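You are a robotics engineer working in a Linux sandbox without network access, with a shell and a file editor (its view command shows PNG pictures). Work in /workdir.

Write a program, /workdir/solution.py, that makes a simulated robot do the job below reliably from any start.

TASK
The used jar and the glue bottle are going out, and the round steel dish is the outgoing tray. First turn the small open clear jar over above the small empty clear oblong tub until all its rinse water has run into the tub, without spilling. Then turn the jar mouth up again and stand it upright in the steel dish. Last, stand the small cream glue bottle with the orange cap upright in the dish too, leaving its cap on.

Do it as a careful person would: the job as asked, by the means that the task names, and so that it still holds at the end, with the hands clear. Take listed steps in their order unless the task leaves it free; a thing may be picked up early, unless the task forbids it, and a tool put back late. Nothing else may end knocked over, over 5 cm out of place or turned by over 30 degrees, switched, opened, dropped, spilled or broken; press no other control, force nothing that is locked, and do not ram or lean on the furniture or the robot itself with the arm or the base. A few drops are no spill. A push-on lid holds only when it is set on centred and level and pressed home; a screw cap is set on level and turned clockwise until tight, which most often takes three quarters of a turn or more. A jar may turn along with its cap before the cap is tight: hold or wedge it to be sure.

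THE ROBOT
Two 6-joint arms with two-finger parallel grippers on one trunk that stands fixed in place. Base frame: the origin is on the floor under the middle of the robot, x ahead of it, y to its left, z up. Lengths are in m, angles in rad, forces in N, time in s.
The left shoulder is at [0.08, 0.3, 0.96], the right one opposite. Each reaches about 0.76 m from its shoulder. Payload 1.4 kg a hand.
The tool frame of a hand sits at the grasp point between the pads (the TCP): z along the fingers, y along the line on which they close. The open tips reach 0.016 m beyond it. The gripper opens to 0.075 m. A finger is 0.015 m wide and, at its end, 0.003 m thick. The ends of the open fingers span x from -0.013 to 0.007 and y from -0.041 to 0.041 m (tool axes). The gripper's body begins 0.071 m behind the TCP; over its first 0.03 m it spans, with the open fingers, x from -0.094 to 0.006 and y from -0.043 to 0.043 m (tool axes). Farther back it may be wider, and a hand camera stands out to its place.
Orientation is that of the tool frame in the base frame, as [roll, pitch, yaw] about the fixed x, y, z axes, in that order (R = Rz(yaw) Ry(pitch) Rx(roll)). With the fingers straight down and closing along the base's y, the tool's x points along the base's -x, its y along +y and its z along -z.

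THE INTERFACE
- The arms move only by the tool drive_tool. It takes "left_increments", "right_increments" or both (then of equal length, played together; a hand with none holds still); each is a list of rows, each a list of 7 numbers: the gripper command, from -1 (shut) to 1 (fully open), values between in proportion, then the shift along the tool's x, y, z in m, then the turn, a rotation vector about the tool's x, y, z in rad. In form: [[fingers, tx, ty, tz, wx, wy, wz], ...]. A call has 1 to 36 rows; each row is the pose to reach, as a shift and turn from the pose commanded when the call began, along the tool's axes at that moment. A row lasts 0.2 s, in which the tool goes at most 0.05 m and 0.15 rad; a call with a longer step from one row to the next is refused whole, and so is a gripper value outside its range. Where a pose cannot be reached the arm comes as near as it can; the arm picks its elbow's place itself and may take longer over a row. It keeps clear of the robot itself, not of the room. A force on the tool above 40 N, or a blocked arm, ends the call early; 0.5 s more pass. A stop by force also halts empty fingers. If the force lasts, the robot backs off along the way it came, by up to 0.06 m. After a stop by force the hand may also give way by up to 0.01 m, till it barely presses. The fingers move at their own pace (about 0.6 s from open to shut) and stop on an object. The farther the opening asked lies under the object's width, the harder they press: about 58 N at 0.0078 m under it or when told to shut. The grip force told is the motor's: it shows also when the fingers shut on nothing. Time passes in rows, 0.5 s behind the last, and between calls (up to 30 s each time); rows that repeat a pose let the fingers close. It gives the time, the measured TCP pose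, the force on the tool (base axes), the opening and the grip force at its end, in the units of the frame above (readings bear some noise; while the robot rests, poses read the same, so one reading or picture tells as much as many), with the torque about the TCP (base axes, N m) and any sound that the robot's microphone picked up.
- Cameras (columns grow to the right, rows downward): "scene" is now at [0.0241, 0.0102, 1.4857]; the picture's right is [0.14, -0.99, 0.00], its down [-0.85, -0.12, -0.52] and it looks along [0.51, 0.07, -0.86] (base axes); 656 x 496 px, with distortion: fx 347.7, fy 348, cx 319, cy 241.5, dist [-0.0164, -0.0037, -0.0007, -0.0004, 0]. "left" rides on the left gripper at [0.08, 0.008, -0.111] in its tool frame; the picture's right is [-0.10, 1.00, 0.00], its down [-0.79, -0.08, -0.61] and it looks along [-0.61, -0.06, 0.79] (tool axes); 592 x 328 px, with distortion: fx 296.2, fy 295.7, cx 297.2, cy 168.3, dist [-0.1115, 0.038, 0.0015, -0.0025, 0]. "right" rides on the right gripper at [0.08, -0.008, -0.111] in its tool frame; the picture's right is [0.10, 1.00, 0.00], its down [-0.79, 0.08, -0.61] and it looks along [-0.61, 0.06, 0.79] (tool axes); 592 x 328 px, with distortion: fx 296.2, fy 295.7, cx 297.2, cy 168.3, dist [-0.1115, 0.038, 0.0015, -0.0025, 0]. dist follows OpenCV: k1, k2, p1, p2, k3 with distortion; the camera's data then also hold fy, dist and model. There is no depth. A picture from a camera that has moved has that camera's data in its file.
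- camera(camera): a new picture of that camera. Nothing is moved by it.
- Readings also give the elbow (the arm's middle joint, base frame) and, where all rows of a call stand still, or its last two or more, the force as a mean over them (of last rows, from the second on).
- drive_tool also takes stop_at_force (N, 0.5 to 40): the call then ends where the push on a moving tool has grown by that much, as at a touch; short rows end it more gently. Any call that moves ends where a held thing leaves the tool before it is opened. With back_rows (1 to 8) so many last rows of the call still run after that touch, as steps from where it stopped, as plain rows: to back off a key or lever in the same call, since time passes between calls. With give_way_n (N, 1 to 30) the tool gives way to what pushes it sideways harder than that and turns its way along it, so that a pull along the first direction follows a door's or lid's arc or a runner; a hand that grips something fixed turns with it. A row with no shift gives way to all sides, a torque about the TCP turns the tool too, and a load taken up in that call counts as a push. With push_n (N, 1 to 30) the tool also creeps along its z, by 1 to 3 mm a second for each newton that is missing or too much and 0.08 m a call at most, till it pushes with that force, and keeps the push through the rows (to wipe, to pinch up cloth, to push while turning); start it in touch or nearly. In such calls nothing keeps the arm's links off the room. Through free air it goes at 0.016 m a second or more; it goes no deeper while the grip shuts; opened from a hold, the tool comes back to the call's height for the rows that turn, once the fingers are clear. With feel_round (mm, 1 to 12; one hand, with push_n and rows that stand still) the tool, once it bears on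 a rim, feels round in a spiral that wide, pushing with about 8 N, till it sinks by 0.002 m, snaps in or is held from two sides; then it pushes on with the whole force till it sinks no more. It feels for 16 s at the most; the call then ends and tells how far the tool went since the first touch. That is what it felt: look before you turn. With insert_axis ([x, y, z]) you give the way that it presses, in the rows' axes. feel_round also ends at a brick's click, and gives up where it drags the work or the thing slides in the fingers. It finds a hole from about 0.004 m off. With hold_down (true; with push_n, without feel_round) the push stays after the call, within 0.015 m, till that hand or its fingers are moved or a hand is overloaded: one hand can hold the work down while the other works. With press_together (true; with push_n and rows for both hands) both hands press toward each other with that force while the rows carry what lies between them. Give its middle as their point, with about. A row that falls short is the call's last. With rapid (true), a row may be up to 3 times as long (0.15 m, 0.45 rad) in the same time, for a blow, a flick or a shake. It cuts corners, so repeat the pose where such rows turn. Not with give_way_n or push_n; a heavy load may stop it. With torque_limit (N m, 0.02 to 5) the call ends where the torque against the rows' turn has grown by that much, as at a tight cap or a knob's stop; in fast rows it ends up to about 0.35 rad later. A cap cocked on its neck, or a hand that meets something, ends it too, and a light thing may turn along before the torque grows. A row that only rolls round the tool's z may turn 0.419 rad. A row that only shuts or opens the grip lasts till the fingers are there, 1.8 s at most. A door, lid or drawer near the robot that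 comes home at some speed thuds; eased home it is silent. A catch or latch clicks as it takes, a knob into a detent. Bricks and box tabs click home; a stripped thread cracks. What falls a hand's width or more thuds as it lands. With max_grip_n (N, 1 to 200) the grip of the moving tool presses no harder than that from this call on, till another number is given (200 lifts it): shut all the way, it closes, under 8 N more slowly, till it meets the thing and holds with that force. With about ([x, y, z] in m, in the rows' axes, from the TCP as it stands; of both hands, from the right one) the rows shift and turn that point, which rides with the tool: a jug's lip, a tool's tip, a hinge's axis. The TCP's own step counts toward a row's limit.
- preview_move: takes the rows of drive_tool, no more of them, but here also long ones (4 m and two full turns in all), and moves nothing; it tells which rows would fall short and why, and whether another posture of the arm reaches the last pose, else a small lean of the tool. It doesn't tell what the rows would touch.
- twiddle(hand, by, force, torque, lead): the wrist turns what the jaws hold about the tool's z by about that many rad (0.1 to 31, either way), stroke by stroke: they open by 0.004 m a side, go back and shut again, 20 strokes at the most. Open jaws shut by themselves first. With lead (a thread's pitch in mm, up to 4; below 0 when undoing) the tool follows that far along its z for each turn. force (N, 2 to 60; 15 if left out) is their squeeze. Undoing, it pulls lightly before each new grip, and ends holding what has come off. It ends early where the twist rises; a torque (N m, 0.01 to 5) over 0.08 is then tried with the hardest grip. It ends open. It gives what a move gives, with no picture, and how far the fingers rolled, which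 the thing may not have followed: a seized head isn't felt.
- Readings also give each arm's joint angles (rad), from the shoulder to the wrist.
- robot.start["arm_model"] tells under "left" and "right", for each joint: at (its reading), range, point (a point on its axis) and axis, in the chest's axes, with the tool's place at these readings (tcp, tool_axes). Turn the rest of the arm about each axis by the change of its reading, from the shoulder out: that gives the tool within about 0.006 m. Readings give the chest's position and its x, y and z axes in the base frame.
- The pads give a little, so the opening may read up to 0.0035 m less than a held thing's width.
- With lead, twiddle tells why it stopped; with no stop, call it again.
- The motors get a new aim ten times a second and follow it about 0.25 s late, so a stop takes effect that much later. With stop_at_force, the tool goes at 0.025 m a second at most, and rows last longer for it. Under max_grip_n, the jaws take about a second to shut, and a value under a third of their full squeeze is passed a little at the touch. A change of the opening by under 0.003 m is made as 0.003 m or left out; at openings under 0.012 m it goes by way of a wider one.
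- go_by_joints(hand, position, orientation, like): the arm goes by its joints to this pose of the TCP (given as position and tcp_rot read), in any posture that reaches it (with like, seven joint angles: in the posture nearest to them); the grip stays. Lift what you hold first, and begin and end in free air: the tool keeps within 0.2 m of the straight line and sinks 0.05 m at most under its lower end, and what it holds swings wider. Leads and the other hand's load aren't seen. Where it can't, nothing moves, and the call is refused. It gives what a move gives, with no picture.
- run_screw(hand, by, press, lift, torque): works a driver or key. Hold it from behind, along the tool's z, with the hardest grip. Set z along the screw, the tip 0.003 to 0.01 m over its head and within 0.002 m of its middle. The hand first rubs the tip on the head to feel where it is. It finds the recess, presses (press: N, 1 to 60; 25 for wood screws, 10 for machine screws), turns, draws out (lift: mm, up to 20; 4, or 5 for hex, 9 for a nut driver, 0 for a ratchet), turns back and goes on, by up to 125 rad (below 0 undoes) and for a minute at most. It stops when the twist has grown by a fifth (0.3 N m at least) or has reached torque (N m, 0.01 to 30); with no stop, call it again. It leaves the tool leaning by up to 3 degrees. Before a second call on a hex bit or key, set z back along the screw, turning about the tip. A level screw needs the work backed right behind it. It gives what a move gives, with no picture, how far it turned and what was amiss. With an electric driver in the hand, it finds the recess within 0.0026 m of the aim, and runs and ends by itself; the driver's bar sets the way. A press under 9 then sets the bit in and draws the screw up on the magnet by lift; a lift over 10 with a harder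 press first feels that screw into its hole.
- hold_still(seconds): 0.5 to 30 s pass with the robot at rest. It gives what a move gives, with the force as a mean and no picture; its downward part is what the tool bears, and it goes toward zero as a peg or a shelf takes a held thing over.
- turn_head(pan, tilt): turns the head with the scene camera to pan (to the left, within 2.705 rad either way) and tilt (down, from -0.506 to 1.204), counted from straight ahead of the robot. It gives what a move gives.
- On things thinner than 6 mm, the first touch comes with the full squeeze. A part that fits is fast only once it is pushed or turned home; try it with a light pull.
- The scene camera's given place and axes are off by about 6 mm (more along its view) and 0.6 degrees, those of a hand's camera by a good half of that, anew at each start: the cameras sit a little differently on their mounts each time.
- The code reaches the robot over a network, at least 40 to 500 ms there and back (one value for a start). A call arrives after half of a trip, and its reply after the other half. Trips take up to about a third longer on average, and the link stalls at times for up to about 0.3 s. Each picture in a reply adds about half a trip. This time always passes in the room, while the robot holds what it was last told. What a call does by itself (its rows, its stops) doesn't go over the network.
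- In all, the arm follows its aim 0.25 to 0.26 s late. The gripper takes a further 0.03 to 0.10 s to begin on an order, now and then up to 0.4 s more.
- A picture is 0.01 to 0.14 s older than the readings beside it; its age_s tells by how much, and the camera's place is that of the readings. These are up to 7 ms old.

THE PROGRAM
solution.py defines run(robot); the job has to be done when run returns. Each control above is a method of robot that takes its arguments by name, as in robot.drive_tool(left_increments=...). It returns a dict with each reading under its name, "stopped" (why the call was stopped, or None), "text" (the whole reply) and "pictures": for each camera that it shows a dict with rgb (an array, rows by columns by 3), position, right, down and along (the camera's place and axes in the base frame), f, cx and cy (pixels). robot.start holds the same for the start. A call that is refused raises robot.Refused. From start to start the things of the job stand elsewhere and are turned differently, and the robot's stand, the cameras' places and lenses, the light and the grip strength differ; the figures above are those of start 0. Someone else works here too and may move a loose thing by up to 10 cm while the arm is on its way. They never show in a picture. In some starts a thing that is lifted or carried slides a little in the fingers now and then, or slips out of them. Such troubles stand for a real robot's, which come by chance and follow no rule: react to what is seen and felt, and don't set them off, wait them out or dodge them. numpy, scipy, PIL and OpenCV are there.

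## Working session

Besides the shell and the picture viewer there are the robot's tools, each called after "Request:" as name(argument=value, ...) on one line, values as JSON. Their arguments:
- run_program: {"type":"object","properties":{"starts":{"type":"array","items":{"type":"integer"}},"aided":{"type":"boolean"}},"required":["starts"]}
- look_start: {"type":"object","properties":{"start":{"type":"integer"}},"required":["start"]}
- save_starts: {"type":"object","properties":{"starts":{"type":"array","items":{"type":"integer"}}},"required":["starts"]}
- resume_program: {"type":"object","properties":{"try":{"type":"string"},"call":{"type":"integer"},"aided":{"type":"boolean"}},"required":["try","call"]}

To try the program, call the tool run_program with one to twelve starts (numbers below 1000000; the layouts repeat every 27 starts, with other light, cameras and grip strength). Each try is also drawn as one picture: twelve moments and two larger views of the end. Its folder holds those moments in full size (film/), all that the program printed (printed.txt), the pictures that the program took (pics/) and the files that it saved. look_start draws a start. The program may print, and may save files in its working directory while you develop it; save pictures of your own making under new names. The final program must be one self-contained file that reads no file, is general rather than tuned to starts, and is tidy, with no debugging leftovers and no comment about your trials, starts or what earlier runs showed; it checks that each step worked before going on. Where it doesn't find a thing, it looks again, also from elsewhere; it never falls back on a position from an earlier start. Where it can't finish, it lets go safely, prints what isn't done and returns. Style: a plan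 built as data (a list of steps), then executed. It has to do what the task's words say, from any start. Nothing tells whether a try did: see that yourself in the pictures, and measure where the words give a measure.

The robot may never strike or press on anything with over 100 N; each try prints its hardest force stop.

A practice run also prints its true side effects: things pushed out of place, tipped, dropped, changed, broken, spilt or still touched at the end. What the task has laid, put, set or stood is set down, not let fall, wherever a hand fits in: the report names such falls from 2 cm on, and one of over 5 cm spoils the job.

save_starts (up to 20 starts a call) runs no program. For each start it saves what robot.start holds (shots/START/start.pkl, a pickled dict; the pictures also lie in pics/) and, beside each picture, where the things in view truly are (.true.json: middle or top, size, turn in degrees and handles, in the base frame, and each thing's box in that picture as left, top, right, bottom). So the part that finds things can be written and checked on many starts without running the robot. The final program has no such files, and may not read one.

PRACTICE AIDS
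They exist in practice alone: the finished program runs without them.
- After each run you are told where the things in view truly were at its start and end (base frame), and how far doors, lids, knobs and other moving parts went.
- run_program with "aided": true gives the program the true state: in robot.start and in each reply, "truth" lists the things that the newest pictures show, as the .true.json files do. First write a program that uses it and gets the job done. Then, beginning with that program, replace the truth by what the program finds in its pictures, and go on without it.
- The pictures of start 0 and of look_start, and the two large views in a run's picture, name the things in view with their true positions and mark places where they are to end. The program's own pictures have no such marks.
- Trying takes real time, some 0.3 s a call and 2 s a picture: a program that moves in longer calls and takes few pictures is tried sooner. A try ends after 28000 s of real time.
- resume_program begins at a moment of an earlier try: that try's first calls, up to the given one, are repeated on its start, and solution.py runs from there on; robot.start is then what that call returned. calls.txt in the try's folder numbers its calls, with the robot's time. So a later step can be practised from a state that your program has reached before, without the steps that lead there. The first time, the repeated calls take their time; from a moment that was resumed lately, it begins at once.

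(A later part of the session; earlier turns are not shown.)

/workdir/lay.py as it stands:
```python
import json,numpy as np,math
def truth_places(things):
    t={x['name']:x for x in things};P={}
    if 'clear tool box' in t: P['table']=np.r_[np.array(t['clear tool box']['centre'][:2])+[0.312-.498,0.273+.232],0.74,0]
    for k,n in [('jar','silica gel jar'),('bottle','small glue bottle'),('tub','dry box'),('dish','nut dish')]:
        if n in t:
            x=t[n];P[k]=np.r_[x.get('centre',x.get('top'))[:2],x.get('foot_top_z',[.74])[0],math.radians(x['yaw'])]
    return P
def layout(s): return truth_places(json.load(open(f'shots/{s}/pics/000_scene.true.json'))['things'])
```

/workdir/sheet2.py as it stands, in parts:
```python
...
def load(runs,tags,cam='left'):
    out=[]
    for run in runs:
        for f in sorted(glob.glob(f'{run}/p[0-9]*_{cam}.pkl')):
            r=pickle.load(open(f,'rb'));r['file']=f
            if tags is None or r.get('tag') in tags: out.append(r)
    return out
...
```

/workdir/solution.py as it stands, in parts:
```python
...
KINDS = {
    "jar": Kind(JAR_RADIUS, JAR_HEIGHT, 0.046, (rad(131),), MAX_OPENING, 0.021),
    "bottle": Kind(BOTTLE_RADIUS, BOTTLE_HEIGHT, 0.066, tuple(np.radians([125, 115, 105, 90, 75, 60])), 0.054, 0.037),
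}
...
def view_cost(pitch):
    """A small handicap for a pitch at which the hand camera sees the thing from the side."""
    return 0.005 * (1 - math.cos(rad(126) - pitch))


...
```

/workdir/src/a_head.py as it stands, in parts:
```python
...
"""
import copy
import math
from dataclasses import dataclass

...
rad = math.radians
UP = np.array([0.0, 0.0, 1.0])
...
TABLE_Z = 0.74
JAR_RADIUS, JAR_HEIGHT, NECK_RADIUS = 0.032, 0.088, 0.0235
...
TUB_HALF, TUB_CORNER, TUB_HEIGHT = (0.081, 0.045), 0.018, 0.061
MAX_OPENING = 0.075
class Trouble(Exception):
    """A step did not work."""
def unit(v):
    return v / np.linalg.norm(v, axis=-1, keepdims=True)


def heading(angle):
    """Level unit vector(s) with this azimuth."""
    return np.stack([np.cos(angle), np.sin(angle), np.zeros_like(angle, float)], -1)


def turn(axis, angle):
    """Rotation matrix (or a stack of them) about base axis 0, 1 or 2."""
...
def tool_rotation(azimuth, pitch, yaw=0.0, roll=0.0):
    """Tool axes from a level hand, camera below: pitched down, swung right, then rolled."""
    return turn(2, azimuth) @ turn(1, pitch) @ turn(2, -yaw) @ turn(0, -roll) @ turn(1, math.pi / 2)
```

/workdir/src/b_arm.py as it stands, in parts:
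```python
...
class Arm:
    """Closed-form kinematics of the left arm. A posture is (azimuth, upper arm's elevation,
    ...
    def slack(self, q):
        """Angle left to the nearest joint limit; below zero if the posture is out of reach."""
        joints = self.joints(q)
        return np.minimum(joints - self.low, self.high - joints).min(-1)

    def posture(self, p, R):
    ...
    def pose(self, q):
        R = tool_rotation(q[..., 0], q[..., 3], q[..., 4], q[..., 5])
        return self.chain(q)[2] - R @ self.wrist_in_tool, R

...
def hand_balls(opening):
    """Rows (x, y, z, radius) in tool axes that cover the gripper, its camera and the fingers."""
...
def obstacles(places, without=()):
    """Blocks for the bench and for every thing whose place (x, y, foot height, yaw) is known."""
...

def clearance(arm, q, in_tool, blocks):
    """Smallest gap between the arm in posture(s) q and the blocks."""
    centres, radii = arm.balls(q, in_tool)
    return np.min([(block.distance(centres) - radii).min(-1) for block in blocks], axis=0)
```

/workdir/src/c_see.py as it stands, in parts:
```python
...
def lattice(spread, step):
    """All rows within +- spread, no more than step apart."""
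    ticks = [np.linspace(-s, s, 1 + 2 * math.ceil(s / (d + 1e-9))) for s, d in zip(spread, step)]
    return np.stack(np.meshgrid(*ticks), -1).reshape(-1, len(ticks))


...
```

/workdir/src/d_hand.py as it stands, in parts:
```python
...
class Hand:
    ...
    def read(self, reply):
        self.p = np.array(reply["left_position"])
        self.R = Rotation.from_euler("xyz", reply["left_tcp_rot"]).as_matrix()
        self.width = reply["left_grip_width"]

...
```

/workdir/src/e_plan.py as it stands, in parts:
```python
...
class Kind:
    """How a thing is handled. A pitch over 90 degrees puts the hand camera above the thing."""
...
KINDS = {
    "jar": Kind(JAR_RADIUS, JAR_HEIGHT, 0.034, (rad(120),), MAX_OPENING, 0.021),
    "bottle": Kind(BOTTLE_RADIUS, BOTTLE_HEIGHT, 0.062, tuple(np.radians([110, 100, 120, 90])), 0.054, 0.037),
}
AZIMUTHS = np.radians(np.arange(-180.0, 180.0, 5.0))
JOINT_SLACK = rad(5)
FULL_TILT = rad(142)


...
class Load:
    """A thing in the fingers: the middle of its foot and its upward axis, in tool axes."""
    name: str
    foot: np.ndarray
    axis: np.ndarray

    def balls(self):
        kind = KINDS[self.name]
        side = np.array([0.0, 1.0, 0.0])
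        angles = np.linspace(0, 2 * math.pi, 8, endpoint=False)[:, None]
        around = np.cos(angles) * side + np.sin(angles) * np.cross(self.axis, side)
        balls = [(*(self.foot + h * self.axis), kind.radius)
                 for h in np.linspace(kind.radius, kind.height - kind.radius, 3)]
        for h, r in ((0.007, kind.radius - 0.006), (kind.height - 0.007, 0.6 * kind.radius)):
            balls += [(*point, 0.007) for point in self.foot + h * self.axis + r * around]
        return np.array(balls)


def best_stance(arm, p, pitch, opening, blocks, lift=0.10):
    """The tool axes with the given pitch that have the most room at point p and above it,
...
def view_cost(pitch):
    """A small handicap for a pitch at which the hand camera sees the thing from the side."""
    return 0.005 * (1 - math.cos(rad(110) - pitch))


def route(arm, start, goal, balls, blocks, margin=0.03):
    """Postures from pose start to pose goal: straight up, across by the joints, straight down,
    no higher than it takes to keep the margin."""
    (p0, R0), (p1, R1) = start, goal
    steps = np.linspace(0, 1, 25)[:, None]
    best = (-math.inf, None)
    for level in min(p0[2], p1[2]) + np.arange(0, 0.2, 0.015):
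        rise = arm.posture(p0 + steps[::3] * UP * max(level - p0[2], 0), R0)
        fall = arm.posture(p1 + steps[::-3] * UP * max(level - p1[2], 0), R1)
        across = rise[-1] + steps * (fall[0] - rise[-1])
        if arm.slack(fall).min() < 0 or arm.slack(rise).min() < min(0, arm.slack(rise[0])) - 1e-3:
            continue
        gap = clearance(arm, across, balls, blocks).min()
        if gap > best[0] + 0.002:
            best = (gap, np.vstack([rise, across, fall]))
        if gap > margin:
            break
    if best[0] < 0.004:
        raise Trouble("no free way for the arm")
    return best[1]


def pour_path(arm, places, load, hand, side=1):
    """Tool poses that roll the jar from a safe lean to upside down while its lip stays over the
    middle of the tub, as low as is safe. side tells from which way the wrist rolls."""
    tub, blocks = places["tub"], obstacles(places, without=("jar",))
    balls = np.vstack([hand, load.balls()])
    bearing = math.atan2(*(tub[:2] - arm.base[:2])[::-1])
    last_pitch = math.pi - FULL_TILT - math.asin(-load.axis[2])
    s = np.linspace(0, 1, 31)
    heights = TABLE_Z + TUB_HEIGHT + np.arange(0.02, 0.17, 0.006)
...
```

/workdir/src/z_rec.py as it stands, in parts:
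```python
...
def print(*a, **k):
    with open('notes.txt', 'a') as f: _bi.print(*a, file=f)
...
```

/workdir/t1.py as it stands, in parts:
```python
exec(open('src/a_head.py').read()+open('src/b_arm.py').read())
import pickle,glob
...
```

```bash
cd /workdir && export OMP_NUM_THREADS=1 OPENBLAS_NUM_THREADS=1 && python3 - <<'E'
import re
s=open('src/e_plan.py').read()
s=s.replace('"jar": Kind(JAR_RADIUS, JAR_HEIGHT, 0.046, (rad(131),), MAX_OPENING, 0.021)','"jar": Kind(JAR_RADIUS, JAR_HEIGHT, 0.034, (rad(120),), MAX_OPENING, 0.021)')
s=s.replace('0.066, tuple(np.radians([125, 115, 105, 90, 75, 60]))','0.062, tuple(np.radians([110, 100, 120, 90]))')
s=s.replace('rad(126) - pitch','rad(110) - pitch')
open('src/e_plan.py','w').write(s)
E
time python3 t2.py
```

```text
 0 pick 0.0129   85 | pour t0 65 h90 0.052 h115 0.070 end 0.103 | pour t0 65 h90 0.052 h115 0.065 end 0.103 | side -105 0.0116   75 | bottle 0.0150 110 az 75  2.7s
 1 pick 0.0129   90 | pour t0 49 h90 0.048 h115 0.077 end 0.112 | pour t0 57 h90 0.067 h115 0.067 end 0.114 | side -105 0.0116   75 | bottle 0.0160 100 az 75  2.8s
 2 pick 0.0124   90 | pour t0 49 h90 0.040 h115 0.068 end 0.103 | pour t0 57 h90 0.093 h115 0.069 end 0.103 | side -120 0.0114   55 | bottle 0.0161 90 az 60  2.9s
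 3 pick 0.0128   90 | pour t0 57 h90 0.046 h115 0.067 end 0.103 | pour t0 49 h90 0.043 h115 0.069 end 0.103 | side -120 0.0125   60 | bottle 0.0165 90 az 60  3.0s
 4 pick 0.0127   95 | pour t0 49 h90 0.048 h115 0.077 end 0.112 | pour t0 57 h90 0.110 h115 0.072 end 0.114 | side -120 0.0126   60 | bottle 0.0167 90 az 60  3.1s
 5 pick 0.0130   90 | pour t0 42 h90 0.046 h115 0.078 end 0.152 | pour t0 42 h90 0.044 h115 0.074 end 0.152 | side -120 0.0125   60 | bottle 0.0165 90 az 60  3.1s
 6 pick 0.0126 -125 | pour t0 65 h90 0.057 h115 0.076 end 0.104 | no pour | side -120 0.0123   60 | bottle 0.0157 100 az 60  2.9s
 7 pick 0.0130   80 | no pour | no pour | side -135 0.0125   45 | bottle 0.0166 90 az 45  3.3s
 8 pick 0.0129   85 | pour t0 42 h90 0.038 h115 0.069 end 0.117 | no pour | side -120 0.0121   60 | bottle 0.0162 100 az 60  3.1s
 9 pick 0.0129   85 | pour t0 42 h90 0.047 h115 0.078 end 0.158 | pour t0 42 h90 0.039 h115 0.074 end 0.158 | side -135 0.0124   45 | bottle 0.0161 90 az 45  3.1s
10 pick 0.0129   95 | no pour | no pour | side -135 0.0125   45 | bottle 0.0167 90 az 45  3.2s
11 pick 0.0130   80 | pour t0 49 h90 0.048 h115 0.075 end 0.117 | pour t0 42 h90 0.036 h115 0.063 end 0.117 | side -120 0.0125   60 | bottle 0.0165 90 az 60  3.1s
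12 pick 0.0128   95 | pour t0 42 h90 0.038 h115 0.074 end 0.164 | pour t0 57 h90 0.109 h115 0.073 end 0.165 | side   45 0.0126 -135 | bottle 0.0169 90 az -135  3.4s
13 pick 0.0117   95 | pour t0 65 h90 0.053 h115 0.076 end 0.104 | pour t0 65 h90 0.057 h115 0.069 end 0.104 | side -105 0.0120   75 | bottle 0.0153 110 az 75  2.8s
14 pick 0.0065   95 | pour t0 49 h90 0.040 h115 0.074 end 0.108 | pour t0 57 h90 0.105 h115 0.073 end 0.109 | side -120 0.0123   60 | bottle 0.0154 90 az 60  2.9s
15 pick 0.0128   90 | pour t0 42 h90 0.038 h115 0.074 end 0.127 | pour t0 57 h90 0.111 h115 0.074 end 0.128 | side -105 0.0118   75 | bottle 0.0161 100 az 75  3.0s
16 pick 0.0130   85 | no pour | no pour | side -120 0.0121   60 | bottle 0.0166 90 az 60  3.1s
17 pick 0.0093   95 | pour t0 49 h90 0.048 h115 0.077 end 0.103 | pour t0 65 h90 0.097 h115 0.063 end 0.104 | side -120 0.0123   60 | bottle 0.0159 100 az 60  2.9s
18 pick 0.0110   95 | pour t0 49 h90 0.041 h115 0.074 end 0.108 | pour t0 57 h90 0.046 h115 0.071 end 0.109 | side -120 0.0121   60 | bottle 0.0160 100 az 60  3.0s
19 pick 0.0130   85 | pour t0 42 h90 0.047 h115 0.076 end 0.152 | pour t0 57 h90 0.111 h115 0.070 end 0.153 | side -135 0.0125   45 | bottle 0.0167 90 az 45  3.3s
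20 pick 0.0129   90 | pour t0 42 h90 0.040 h115 0.068 end 0.117 | pour t0 42 h90 0.046 h115 0.064 end 0.117 | side -120 0.0122   60 | bottle 0.0159 100 az 60  2.7s
21 pick 0.0128 -120 | pour t0 49 h90 0.043 h115 0.077 end 0.134 | pour t0 42 h90 0.045 h115 0.074 end 0.134 | side -135 0.0111   40 | bottle 0.0162 90 az 45  2.9s
22 pick 0.0126   90 | pour t0 65 h90 0.052 h115 0.069 end 0.104 | pour t0 65 h90 0.108 h115 0.072 end 0.104 | side -105 0.0108   70 | bottle 0.0152 110 az 75  2.7s
23 pick 0.0129   85 | pour t0 42 h90 0.041 h115 0.074 end 0.127 | pour t0 57 h90 0.110 h115 0.073 end 0.129 | side -135 0.0122   45 | bottle 0.0160 90 az 45  2.8s
24 pick 0.0126   95 | pour t0 42 h90 0.038 h115 0.070 end 0.139 | pour t0 57 h90 0.087 h115 0.071 end 0.141 | side -120 0.0125   60 | bottle 0.0166 90 az 60  2.9s
25 pick 0.0129   80 | pour t0 49 h90 0.039 h115 0.069 end 0.112 | pour t0 57 h90 0.104 h115 0.071 end 0.114 | side -120 0.0124   60 | bottle 0.0154 100 az 60  2.9s
26 pick 0.0130 -115 | pour t0 42 h90 0.042 h115 0.076 end 0.163 | pour t0 42 h90 0.047 h115 0.074 end 0.163 | side -120 0.0125   60 | bottle 0.0163 90 az 60  3.1s
real	1m20.874s
user	1m14.045s
sys	0m6.766s
```

```bash
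cd /workdir && export OMP_NUM_THREADS=1 OPENBLAS_NUM_THREADS=1 && cat > t15.py <<'E'
exec(''.join(open(f'src/{f}.py').read() for f in ['a_head','b_arm','e_plan']))
import pickle,glob,time,sys
from lay import *
np.set_printoptions(precision=3,suppress=True,linewidth=220)
st=pickle.load(open('shots/4/start.pkl','rb'));arm=Arm(st)
D=np.degrees
print(D(arm.low),D(arm.high),arm.base,arm.lengths,arm.shoulder)
R=tool_rotation(0.,rad(120));L=Load('jar',R.T@(-UP*.034),R.T@UP)
balls=np.vstack([hand_balls(.063),L.balls()])
for s in range(27):
    P=layout(s);tub=P['tub'];bl=obstacles(P,['jar'])
    bearing=math.atan2(*(tub[:2]-arm.base[:2])[::-1])
    # end poses: tilt direction phi, spin psi
    phi,psi=np.meshgrid(np.radians(np.arange(-90,91,10.)),np.radians(np.arange(-90,91,10.)),indexing='ij')
    G=tool_rotation(0.,rad(120))
    Rs=turn(2,bearing+phi)@turn(1,-FULL_TILT)@turn(2,psi)@G
    axis=Rs@L.axis;lip=Rs@L.foot+JAR_HEIGHT*axis+NECK_RADIUS*unit(axis*axis[...,2:]-UP)
    hs=np.arange(.02,.2,.006)
    p=np.r_[tub[:2],.801]-lip
    q=arm.posture(p[...,None,:]+hs[:,None]*UP,Rs[...,None,:,:])
    fits=(arm.slack(q)>JOINT_SLACK)&(clearance(arm,q,balls,bl)>.028)
    h=np.where(fits.any(-1),hs[fits.argmax(-1)],9)
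    i,j=np.unravel_index(h.argmin(),h.shape)
    print(s,tub[:2],'r',round(np.linalg.norm(tub[:2]-arm.base[:2]),3),'straight',h[9,9].round(3),'best',h.min().round(3),D(phi[i,j]).round(),D(psi[i,j]).round(),'n<.13',(h<.13).sum())
    if s in (7,12,0): print((np.minimum(h,.999)*1000).astype(int))
E
python3 t15.py
```

```text
[-147.996 -177.988   12.     -74.223  -88.    -118.   ] [173.004  28.012 161.216 101.777  88.    118.   ] [0.06  0.3   0.919] [0.264 0.252 0.074] (np.float64(0.019999883333723663), np.float64(0.9599))
0 [ 0.67  -0.032] r 0.695 straight 0.11 best 0.098 -30.0 -60.0 n<.13 114
[[999 999 999 999 999 999 999 999 999 999 999 999 999 999 999 999 999 999 999]
 [999 200 140 999 999 999 999 999 999 999 999 999 999 999 999 999 999 999 999]
 [999 200 170 110 104 999 999 999 999 999 999 999 999 999 999 999 999 999 999]
 [200 188 158 122 104 104 104 999 999 999 999 999 999 999 999 999 999 999 999]
 [158 164 146 116 104 104 104 110 122 999 999 999 999 999 999 999 999 999 999]
 [146 128 116 104 104 104 104 110 110 110 999 999 999 999 999 999 999 999 999]
 [999 116 110  98 104 104 104 110 110 110 110 999 999 999 999 999 999 999 999]
 [999 999  98  98 104 104 104 104 110 110 110 110 134 999 999 999 999 999 999]
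 [999 999 999  98  98 104 104 104 110 110 110 110 110 110 999 999 999 999 999]
 [999 999 999 999  98  98 104 104 104 110 110 110 110 110 110 999 999 999 999]
 [999 999 999 999 999  98 104 104 104 110 110 110 110 110 110 110 999 999 999]
 [999 999 999 999 999 999 134 104 104 110 110 110 110 110 110 110 122 999 999]
 [999 999 999 999 999 999 999 999 110 110 110 110 110 110 110 110 110 134 999]
 [999 999 999 999 999 999 999 999 999 110 110 110 110 110 110 110 116 110 146]
 [999 999 999 999 999 999 999 999 999 999 122 110 110 110 110 116 146 164 158]
 [999 999 999 999 999 999 999 999 999 999 999 999 110 110 110 122 158 188 200]
 [999 999 999 999 999 999 999 999 999 999 999 999 999 999 110 110 170 200 999]
 [999 999 999 999 999 999 999 999 999 999 999 999 999 999 999 999 140 200 999]
 [999 999 999 999 999 999 999 999 999 999 999 999 999 999 999 999 999 999 999]]
1 [0.622 0.012] r 0.632 straight 0.122 best 0.11 -30.0 40.0 n<.13 28
2 [ 0.615 -0.045] r 0.654 straight 0.11 best 0.098 10.0 -50.0 n<.13 81
3 [ 0.627 -0.008] r 0.645 straight 0.11 best 0.098 20.0 -40.0 n<.13 68
4 [ 0.613 -0.008] r 0.633 straight 0.116 best 0.116 -20.0 0.0 n<.13 32
5 [0.603 0.055] r 0.596 straight 0.164 best 0.164 -20.0 0.0 n<.13 0
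6 [ 0.605 -0.095] r 0.673 straight 0.11 best 0.104 -60.0 -30.0 n<.13 82
7 [ 0.544 -0.001] r 0.57 straight 0.182 best 0.182 -10.0 0.0 n<.13 0
[[999 999 999 999 999 999 999 999 999 999 999 999 999 999 999 999 999 999 999]
 [999 999 999 999 999 999 999 999 999 999 999 999 999 999 999 999 999 999 999]
 [999 999 999 999 999 999 999 999 999 999 999 999 999 999 999 999 999 999 999]
 [999 999 999 999 999 999 999 999 999 999 999 999 999 999 999 999 999 999 999]
 [999 999 999 999 999 999 999 999 999 999 999 999 999 999 999 999 999 999 999]
 [999 999 999 999 999 999 999 999 999 999 999 999 999 999 999 999 999 999 999]
 [999 999 999 999 999 999 999 200 200 200 999 999 999 999 999 999 999 999 999]
 [999 999 999 999 999 999 999 194 188 188 194 999 999 999 999 999 999 999 999]
 [999 999 999 999 999 999 999 194 188 182 188 200 999 999 999 999 999 999 999]
 [999 999 999 999 999 999 999 194 188 182 188 194 999 999 999 999 999 999 999]
 [999 999 999 999 999 999 999 200 188 182 188 194 999 999 999 999 999 999 999]
 [999 999 999 999 999 999 999 999 194 188 188 194 999 999 999 999 999 999 999]
 [999 999 999 999 999 999 999 999 999 200 200 200 999 999 999 999 999 999 999]
 [999 999 999 999 999 999 999 999 999 999 999 999 999 999 999 999 999 999 999]
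 [999 999 999 999 999 999 999 999 999 999 999 999 999 999 999 999 999 999 999]
 [999 999 999 999 999 999 999 999 999 999 999 999 999 999 999 999 999 999 999]
 [999 999 999 999 999 999 999 999 999 999 999 999 999 999 999 999 999 999 999]
 [999 999 999 999 999 999 999 999 999 999 999 999 999 999 999 999 999 999 999]
 [999 999 999 999 999 999 999 999 999 999 999 999 999 999 999 999 999 999 999]]
8 [ 0.568 -0.068] r 0.627 straight 0.128 best 0.128 -20.0 0.0 n<.13 13
9 [0.574 0.009] r 0.591 straight 0.164 best 0.164 0.0 0.0 n<.13 0
10 [ 0.538 -0.003] r 0.566 straight 0.188 best 0.188 -10.0 -10.0 n<.13 0
11 [ 0.606 -0.011] r 0.628 straight 0.128 best 0.128 -30.0 0.0 n<.13 17
12 [ 0.558 -0.005] r 0.584 straight 0.17 best 0.17 0.0 0.0 n<.13 0
[[999 999 999 999 999 999 999 999 999 999 999 999 999 999 999 999 999 999 999]
 [999 999 999 999 999 999 999 999 999 999 999 999 999 999 999 999 999 999 999]
 [999 999 999 999 999 999 999 999 999 999 999 999 999 999 999 999 999 999 999]
 [999 999 999 999 999 999 999 999 999 999 999 999 999 999 999 999 999 999 999]
 [999 999 999 999 999 999 999 999 999 999 999 999 999 999 999 999 999 999 999]
 [999 999 999 999 999 999 999 200 200 999 999 999 999 999 999 999 999 999 999]
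 [999 999 999 999 999 999 999 194 188 188 194 999 999 999 999 999 999 999 999]
 [999 999 999 999 999 999 200 188 176 176 182 194 999 999 999 999 999 999 999]
 [999 999 999 999 999 999 194 182 176 176 176 188 200 999 999 999 999 999 999]
 [999 999 999 999 999 999 200 182 176 170 176 182 200 999 999 999 999 999 999]
 [999 999 999 999 999 999 200 188 176 176 176 182 194 999 999 999 999 999 999]
 [999 999 999 999 999 999 999 194 182 176 176 188 200 999 999 999 999 999 999]
 [999 999 999 999 999 999 999 999 194 188 188 194 999 999 999 999 999 999 999]
 [999 999 999 999 999 999 999 999 999 999 200 200 999 999 999 999 999 999 999]
 [999 999 999 999 999 999 999 999 999 999 999 999 999 999 999 999 999 999 999]
 [999 999 999 999 999 999 999 999 999 999 999 999 999 999 999 999 999 999 999]
 [999 999 999 999 999 999 999 999 999 999 999 999 999 999 999 999 999 999 999]
 [999 999 999 999 999 999 999 999 999 999 999 999 999 999 999 999 999 999 999]
 [999 999 999 999 999 999 999 999 999 999 999 999 999 999 999 999 999 999 999]]
13 [ 0.667 -0.037] r 0.694 straight 0.11 best 0.098 -30.0 -70.0 n<.13 112
14 [ 0.59  -0.052] r 0.636 straight 0.116 best 0.104 50.0 -10.0 n<.13 49
15 [ 0.597 -0.01 ] r 0.62 straight 0.134 best 0.134 -10.0 0.0 n<.13 0
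16 [ 0.527 -0.028] r 0.571 straight 0.182 best 0.182 -10.0 0.0 n<.13 0
17 [ 0.615 -0.046] r 0.654 straight 0.11 best 0.104 -60.0 -10.0 n<.13 85
18 [ 0.606 -0.023] r 0.635 straight 0.116 best 0.116 -30.0 0.0 n<.13 41
19 [ 0.567 -0.011] r 0.595 straight 0.164 best 0.164 -20.0 0.0 n<.13 0
20 [ 0.596 -0.025] r 0.627 straight 0.128 best 0.128 -20.0 0.0 n<.13 11
21 [ 0.582 -0.018] r 0.611 straight 0.146 best 0.146 -20.0 0.0 n<.13 0
22 [ 0.646 -0.053] r 0.684 straight 0.11 best 0.104 -60.0 -40.0 n<.13 108
23 [ 0.565 -0.055] r 0.617 straight 0.14 best 0.14 -20.0 0.0 n<.13 0
24 [ 0.564 -0.043] r 0.61 straight 0.146 best 0.146 -10.0 0.0 n<.13 0
25 [ 0.584 -0.05 ] r 0.63 straight 0.122 best 0.11 -30.0 40.0 n<.13 24
26 [0.582 0.033] r 0.586 straight 0.17 best 0.17 -10.0 0.0 n<.13 0
```

```bash
cd /workdir && python3 - <<'E'
import json
t=json.load(open('shots/3/pics/000_scene.true.json'))
for x in t['things']:
    if x['name'] in('silica gel jar','dry box','nut dish','small glue bottle'): print(x)
E
grep -h "stopped\|lost\|trouble\|moved" runs/01*/notes.txt | cut -c1-220 | head -50; for r in runs/01*; do echo $r $(grep -c . $r/notes.txt); done
```

```text
{'name': 'silica gel jar', 'centre': [0.521, 0.186, 0.784], 'size': [0.064, 0.064, 0.088], 'yaw': 64.0, 'tilt': 0, 'foot_top_z': [0.74, 0.828], 'box': [258, 234, 283, 267]}
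{'name': 'dry box', 'centre': [0.627, -0.008, 0.77], 'size': [0.162, 0.09, 0.061], 'yaw': -104.0, 'tilt': 0, 'foot_top_z': [0.74, 0.801], 'box': [314, 205, 374, 247]}
{'name': 'nut dish', 'top': [0.392, 0.003, 0.754], 'size': [0.094, 0.094], 'yaw': -71.0}
{'name': 'small glue bottle', 'centre': [0.419, 0.156, 0.795], 'size': [0.034, 0.034, 0.11], 'yaw': 111.0, 'tilt': 0, 'foot_top_z': [0.74, 0.85], 'box': [267, 273, 283, 297]}
   * moved silica gel jar [0.583 0.017 0.863] -> [ 0.38  -0.008  0.802] tilt 56 call 31
   * stopped 31 stopped in row 14 (left hand): the held thing left the tool; the commanded pose is now the measured one | time: 56.3 left_position: [0.3262, -0.01, 0.9034] left_tcp_rot: [-3.116, -0.698, -2.37] left_ft_fo
trouble: the arm did not arrive (stopped in row 14 (left hand): the held thing left the tool; the commanded pose is now the measured one)
   * stopped 32 stopped in row 1 (left hand): the held thing left the tool; the commanded pose is now the measured one | time: 57.1 left_position: [0.3262, -0.0101, 0.9034] left_tcp_rot: [-3.116, -0.698, -2.37] left_ft_f
trouble: the arm did not arrive (it fell short)
   * moved silica gel jar [0.367 0.095 0.805] -> [0.368 0.103 0.798] tilt 0 call 50
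trouble: the hand does not settle
   * moved silica gel jar [0.367 0.104 0.798] -> [0.363 0.106 0.798] tilt 0 call 87
   * moved silica gel jar [0.363 0.106 0.798] -> [0.354 0.111 0.798] tilt 0 call 90
   * moved silica gel jar [0.354 0.111 0.798] -> [0.34  0.117 0.801] tilt 10 call 91
   * moved silica gel jar [0.34  0.117 0.801] -> [0.346 0.116 0.798] tilt 0 call 92
   * moved silica gel jar [0.343 0.116 0.8  ] -> [0.337 0.119 0.802] tilt 14 call 97
   * moved silica gel jar [0.339 0.117 0.801] -> [0.342 0.116 0.8  ] tilt 7 call 103
   * moved silica gel jar [ 0.374 -0.002  0.799] -> [0.375 0.001 0.798] tilt 0 call 43
   * moved silica gel jar [0.397 0.024 0.8  ] -> [0.397 0.027 0.798] tilt 0 call 43
   * moved silica gel jar [0.397 0.027 0.798] -> [0.395 0.03  0.798] tilt 0 call 45
   * moved silica gel jar [0.395 0.03  0.798] -> [0.393 0.035 0.798] tilt 0 call 63
   * moved dry box [ 0.568 -0.068  0.77 ] -> [ 0.577 -0.067  0.77 ] tilt 0 call 24
trouble: the hand does not settle
trouble: the hand does not settle
   * moved silica gel jar [0.467 0.16  0.784] -> [0.459 0.159 0.784] tilt 0 call 14
   * stopped 14 stopped in row 8 (left hand): the held thing left the tool; the commanded pose is now the measured one | time: 16.6 left_position: [0.4641, 0.1593, 0.8638] left_tcp_rot: [3.121, -0.71, -1.646] left_ft_for
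trouble: the arm did not arrive (stopped in row 8 (left hand): the held thing left the tool; the commanded pose is now the measured one)
lost 0.0
trouble: the hand does not settle
trouble: the hand does not settle
trouble: the hand does not settle
runs/010_start10 15
runs/010_start11 26
runs/010_start12 37
runs/010_start2 24
runs/010_start3 27
runs/010_start5 28
runs/010_start6 23
runs/010_start7 23
runs/010_start8 29
runs/010_start9 23
runs/011_start10 6
runs/011_start11 6
runs/011_start2 6
runs/011_start9 6
```

```bash
cd /workdir && python3 - <<'E'
s=open('src/e_plan.py').read()
s=s.replace('''    axis: np.ndarray

    def balls(self):
        kind = KINDS[self.name]
        side = np.array([0.0, 1.0, 0.0])
        angles = np.linspace(0, 2 * math.pi, 8, endpoint=False)[:, None]
        around = np.cos(angles) * side + np.sin(angles) * np.cross(self.axis, side)
''','''    axis: np.ndarray
    wet: bool = True

    def axes(self):
        """Axes of the thing: its y is nearest to the line on which the fingers close."""
        across = unit(np.cross((0, 1, 0), self.axis))
        return np.c_[across, np.cross(self.axis, across), self.axis]

    def balls(self):
        kind = KINDS[self.name]
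        around = heading(np.linspace(0, 2 * math.pi, 8, endpoint=False)) @ self.axes().T
''')
a=s.index('def pour_path')
s=s[:a]+'''def vantages(arm, p, R, balls, blocks):
    """The free tool points round and above p."""
    points = p + UP * 0.03 + lattice((0.09, 0.09, 0.03), (0.03,) * 3)
    q = arm.posture(points, R)
    return points[(arm.slack(q) > JOINT_SLACK) & (clearance(arm, q, balls, blocks) > MARGIN)]


def pour_rotations(arm, tub, swing, first_pitch, last_pitch):
    """Tool axes for a pour: the wrist rolls the jar over sideways while it pitches up."""
    s = np.linspace(0, 1, 31)
    bearing = math.atan2(*(tub[:2] - arm.base[:2])[::-1])
    return tool_rotation(bearing + swing * (1 - s), first_pitch + (last_pitch - first_pitch) * s ** 1.3, 0.0,
                         rad(105) * np.maximum(1 - 1.2 * s, 0))


def pour_path(arm, tub, load, balls, blocks):
    """Tool poses that turn the jar from a safe lean to upside down while its lip stays over the
    middle of the tub, as low as is safe."""
    last_pitch = math.pi - FULL_TILT - math.asin(-load.axis[2])
    heights = TABLE_Z + TUB_HEIGHT + np.arange(0.03, 0.23, 0.006)
    best = (math.inf, None)
    for swing, first_pitch in itertools.product(np.radians([0, -20, 20, -40]), np.radians([50, 40, 30, 20])):
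        R = pour_rotations(arm, tub, swing, first_pitch, last_pitch)
        axis = R @ load.axis
        tilt = np.arccos(axis[:, 2])
        lip = R @ load.foot + JAR_HEIGHT * axis + NECK_RADIUS * unit(axis * axis[:, 2:] - UP)
        p = np.c_[tub[:2] - lip[:, :2] - 0.006 * axis[:, :2], -lip[:, 2]]
        q = arm.posture(p[:, None] + heights[:, None] * UP, R[:, None])
        fits = (arm.slack(q) > JOINT_SLACK) & (clearance(arm, q, balls, blocks) > MARGIN)
        if not fits.any(1).all():
            continue
        height = np.pad(heights[fits.argmax(1)], 3, "edge")
        height = np.convolve(np.lib.stride_tricks.sliding_window_view(height, 3).max(1), np.ones(5) / 5, "valid")
        p[:, 2] += height
        slack = min(arm.slack(arm.posture(p, R)).min(), arm.slack(arm.posture(p[0] + 0.05 * UP, R[0])))
        flowing = (tilt > rad(75)) & (tilt < rad(120))
        cost = height[flowing].mean() + 0.02 * tilt[0] + 0.01 * abs(swing) + 0.03 * math.exp(-slack / rad(8))
        if slack > rad(3) and tilt[0] < rad(68) and cost < best[0]:
            best = (cost, (p, R))
    if best[1] is None:
        raise Trouble("the tub is out of reach for pouring")
    return best[1]


'''
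s=s.replace('JOINT_SLACK = rad(5)\n','JOINT_SLACK = rad(5)\nMARGIN = 0.03       # kept from everything while the arm goes by its readings alone\n')
s=s.replace('blocks, margin=0.03):','blocks):').replace('if gap > margin:','if gap > MARGIN:')
open('src/e_plan.py','w').write(s)
s=open('src/a_head.py').read()
s=s.replace('import copy\n','import copy\nimport itertools\n')
open('src/a_head.py','w').write(s)
E
cat > t2.py <<'E'
exec(''.join(open(f'src/{f}.py').read() for f in ['a_head','b_arm','c_see','e_plan']))
import pickle,glob,time,sys
from lay import *
np.set_printoptions(precision=3,suppress=True,linewidth=220)
st=pickle.load(open('shots/4/start.pkl','rb'));arm=Arm(st)
D=np.degrees
def az(R): return D(math.atan2(-R[0,1],R[1,1]))
def one(s):
    t0=time.time();P=layout(s);o=f'{s:2d}';K=KINDS['jar'];pj=K.pitches[0];bl=obstacles(P,['jar'])
    m,R=best_stance(arm,P['jar'][:3]+UP*K.grip_height,pj,.075,bl);o+=f' pick {m:.4f} {az(R):4.0f}'
    for slide,rot in ((0,0),(.02,0),(0,6),(0,-6)):
      L=Load('jar',R.T@(-UP*(K.grip_height+slide)),turn(1,rad(rot))@R.T@UP);B=np.vstack([hand_balls(.063),L.balls()])
      try:
        p,Rs=pour_path(arm,P['tub'],L,B,bl);t=np.arccos((Rs@L.axis)[:,2]);lipz=(p+Rs@(L.foot+.088*L.axis))[:,2]-NECK_RADIUS*np.sin(t)-.801
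        o+=f' | t0 {D(t[0]):.0f} {np.interp(90,D(t),lipz):.3f} {np.interp(115,D(t),lipz):.3f} {np.interp(130,D(t),lipz):.3f} {lipz[-1]:.3f}'
        if slide==0 and rot==0:
            Rv=pour_rotations(arm,P['tub'],0,rad(50),0)[0]
            V=vantages(arm,p[0]+.03*UP,Rv,B,bl);v=V[np.linalg.norm(V-p[0]-.03*UP,axis=1).argmin()]
            q=route(arm,(P['jar'][:3]+UP*(K.grip_height+.13),R),(v,Rv),B,bl)
            o+=f' nv {len(V)} {v-p[0]} maxtilt {D(np.arccos((arm.pose(q)[1]@L.axis)[:,2]).max()):.0f}'
      except Trouble as e: o+=f' | {e}'
    return o
from multiprocessing import Pool
for o in Pool(2).map(one,range(27)): print(o)
E
export OMP_NUM_THREADS=1 OPENBLAS_NUM_THREADS=1; time python3 t2.py
```

```text
 0 pick 0.0129   85 | t0 65 0.060 0.078 0.097 0.108 nv 10 [-0.09  0.    0.03] maxtilt 42 | t0 65 0.058 0.073 0.101 0.120 | t0 66 0.064 0.096 0.112 0.120 | t0 65 0.058 0.061 0.078 0.095
 1 pick 0.0129   90 | t0 49 0.055 0.085 0.102 0.113 nv 47 [-0.03  0.    0.03] maxtilt 42 | t0 42 0.056 0.092 0.116 0.145 | t0 48 0.064 0.099 0.116 0.168 | t0 50 0.049 0.070 0.089 0.101
 2 pick 0.0124   90 | t0 49 0.051 0.078 0.099 0.113 nv 40 [-0.03  0.03  0.03] maxtilt 42 | t0 49 0.048 0.069 0.105 0.130 | t0 57 0.059 0.095 0.113 0.136 | t0 58 0.049 0.058 0.079 0.096
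 3 pick 0.0128   90 | t0 57 0.053 0.078 0.099 0.113 nv 29 [-0.06  0.    0.03] maxtilt 42 | t0 49 0.048 0.069 0.105 0.130 | t0 57 0.059 0.095 0.112 0.150 | t0 50 0.045 0.057 0.081 0.096
 4 pick 0.0127   95 | t0 49 0.055 0.085 0.102 0.113 nv 45 [-0.03  0.    0.03] maxtilt 42 | t0 42 0.056 0.092 0.116 0.140 | t0 48 0.064 0.099 0.115 0.167 | t0 50 0.049 0.070 0.089 0.101
 5 pick 0.0130   90 | t0 42 0.056 0.084 0.106 0.150 nv 81 [0.   0.   0.03] maxtilt 42 | t0 42 0.056 0.093 0.122 0.180 | t0 40 0.067 0.099 0.139 0.204 | t0 44 0.048 0.070 0.089 0.101
 6 pick 0.0126 -125 | t0 57 0.093 0.086 0.101 0.113 nv 23 [-0.06  0.03  0.03] maxtilt 57 | t0 57 0.093 0.094 0.114 0.126 | t0 66 0.098 0.097 0.112 0.120 | t0 65 0.069 0.074 0.089 0.102
 7 pick 0.0130   80 | t0 42 0.049 0.077 0.112 0.174 nv 85 [0.   0.   0.03] maxtilt 42 | t0 42 0.045 0.067 0.125 0.198 | the tub is out of reach for pouring | t0 44 0.046 0.056 0.080 0.120
 8 pick 0.0129   85 | t0 42 0.048 0.078 0.100 0.118 nv 50 [0.   0.   0.03] maxtilt 42 | t0 42 0.045 0.070 0.109 0.149 | t0 48 0.060 0.095 0.118 0.174 | t0 44 0.044 0.057 0.081 0.095
 9 pick 0.0129   85 | t0 49 0.056 0.085 0.104 0.157 nv 66 [0.   0.   0.03] maxtilt 42 | t0 42 0.056 0.092 0.124 0.185 | t0 40 0.067 0.099 0.141 0.210 | t0 58 0.051 0.071 0.088 0.106
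10 pick 0.0129   95 | t0 42 0.049 0.077 0.113 0.180 nv 86 [0.   0.   0.03] maxtilt 42 | t0 42 0.045 0.067 0.129 0.204 | the tub is out of reach for pouring | t0 44 0.046 0.056 0.081 0.120
11 pick 0.0130   80 | t0 49 0.055 0.082 0.099 0.118 nv 54 [0.   0.03 0.03] maxtilt 42 | t0 42 0.053 0.083 0.109 0.144 | t0 48 0.064 0.097 0.116 0.173 | t0 50 0.049 0.065 0.083 0.096
12 pick 0.0128   95 | t0 42 0.048 0.081 0.109 0.162 nv 85 [0.   0.   0.03] maxtilt 42 | t0 42 0.046 0.082 0.125 0.186 | t0 40 0.059 0.098 0.147 0.216 | t0 44 0.044 0.064 0.087 0.110
13 pick 0.0117   95 | t0 65 0.060 0.084 0.100 0.113 nv 13 [-0.06  0.06  0.03] maxtilt 42 | t0 65 0.059 0.094 0.115 0.126 | t0 66 0.062 0.097 0.112 0.120 | t0 65 0.058 0.072 0.089 0.102
14 pick 0.0065   95 | t0 49 0.050 0.084 0.102 0.113 nv 51 [0.   0.03 0.03] maxtilt 42 | t0 49 0.048 0.085 0.114 0.140 | t0 48 0.060 0.099 0.114 0.161 | t0 50 0.044 0.067 0.089 0.101
15 pick 0.0128   90 | t0 42 0.048 0.082 0.103 0.127 nv 62 [0.   0.   0.03] maxtilt 42 | t0 42 0.046 0.082 0.115 0.155 | t0 40 0.059 0.099 0.125 0.179 | t0 44 0.044 0.064 0.087 0.101
16 pick 0.0130   85 | t0 57 0.053 0.081 0.107 0.175 nv 72 [0.   0.   0.03] maxtilt 42 | t0 57 0.052 0.080 0.122 0.200 | the tub is out of reach for pouring | t0 50 0.044 0.065 0.087 0.120
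17 pick 0.0093   95 | t0 49 0.055 0.085 0.102 0.113 nv 40 [-0.03  0.03  0.03] maxtilt 42 | t0 49 0.054 0.094 0.116 0.126 | t0 57 0.063 0.098 0.112 0.134 | t0 58 0.051 0.071 0.088 0.101
18 pick 0.0110   95 | t0 49 0.050 0.082 0.102 0.113 nv 50 [-0.03  0.    0.03] maxtilt 42 | t0 49 0.048 0.084 0.114 0.140 | t0 48 0.060 0.099 0.117 0.162 | t0 50 0.044 0.066 0.089 0.101
19 pick 0.0130   85 | t0 42 0.056 0.084 0.107 0.155 nv 67 [0.   0.   0.03] maxtilt 42 | t0 42 0.056 0.091 0.121 0.180 | t0 40 0.067 0.099 0.140 0.209 | t0 44 0.050 0.069 0.087 0.101
20 pick 0.0129   90 | t0 42 0.050 0.077 0.099 0.118 nv 66 [0.   0.   0.03] maxtilt 42 | t0 42 0.045 0.069 0.104 0.149 | t0 48 0.060 0.095 0.120 0.174 | t0 44 0.046 0.055 0.079 0.095
21 pick 0.0128 -120 | t0 57 0.054 0.083 0.101 0.139 nv 57 [-0.03 -0.03  0.03] maxtilt 57 | t0 42 0.051 0.092 0.119 0.167 | t0 66 0.062 0.096 0.116 0.194 | t0 58 0.049 0.069 0.088 0.101
22 pick 0.0126   90 | t0 65 0.060 0.077 0.100 0.113 nv 17 [-0.06  0.03  0.03] maxtilt 42 | t0 57 0.052 0.074 0.109 0.126 | t0 66 0.062 0.094 0.112 0.120 | t0 58 0.049 0.061 0.085 0.101
23 pick 0.0129   85 | t0 42 0.051 0.083 0.103 0.127 nv 59 [0.   0.   0.03] maxtilt 42 | t0 42 0.046 0.084 0.116 0.156 | t0 40 0.059 0.099 0.128 0.185 | t0 44 0.045 0.064 0.088 0.101
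24 pick 0.0126   95 | t0 42 0.048 0.079 0.100 0.137 nv 74 [0.   0.   0.03] maxtilt 42 | t0 42 0.046 0.074 0.113 0.167 | t0 40 0.056 0.097 0.133 0.192 | t0 44 0.044 0.058 0.084 0.096
25 pick 0.0129   80 | t0 49 0.050 0.079 0.101 0.118 nv 46 [-0.03  0.    0.03] maxtilt 42 | t0 42 0.046 0.076 0.109 0.144 | t0 48 0.058 0.097 0.116 0.168 | t0 58 0.049 0.059 0.084 0.101
26 pick 0.0130 -115 | t0 49 0.052 0.084 0.106 0.162 nv 66 [0.   0.   0.03] maxtilt 55 | t0 42 0.048 0.092 0.126 0.186 | t0 48 0.060 0.099 0.139 0.216 | t0 50 0.044 0.069 0.089 0.106
real	1m35.904s
user	2m32.477s
sys	0m18.451s
```

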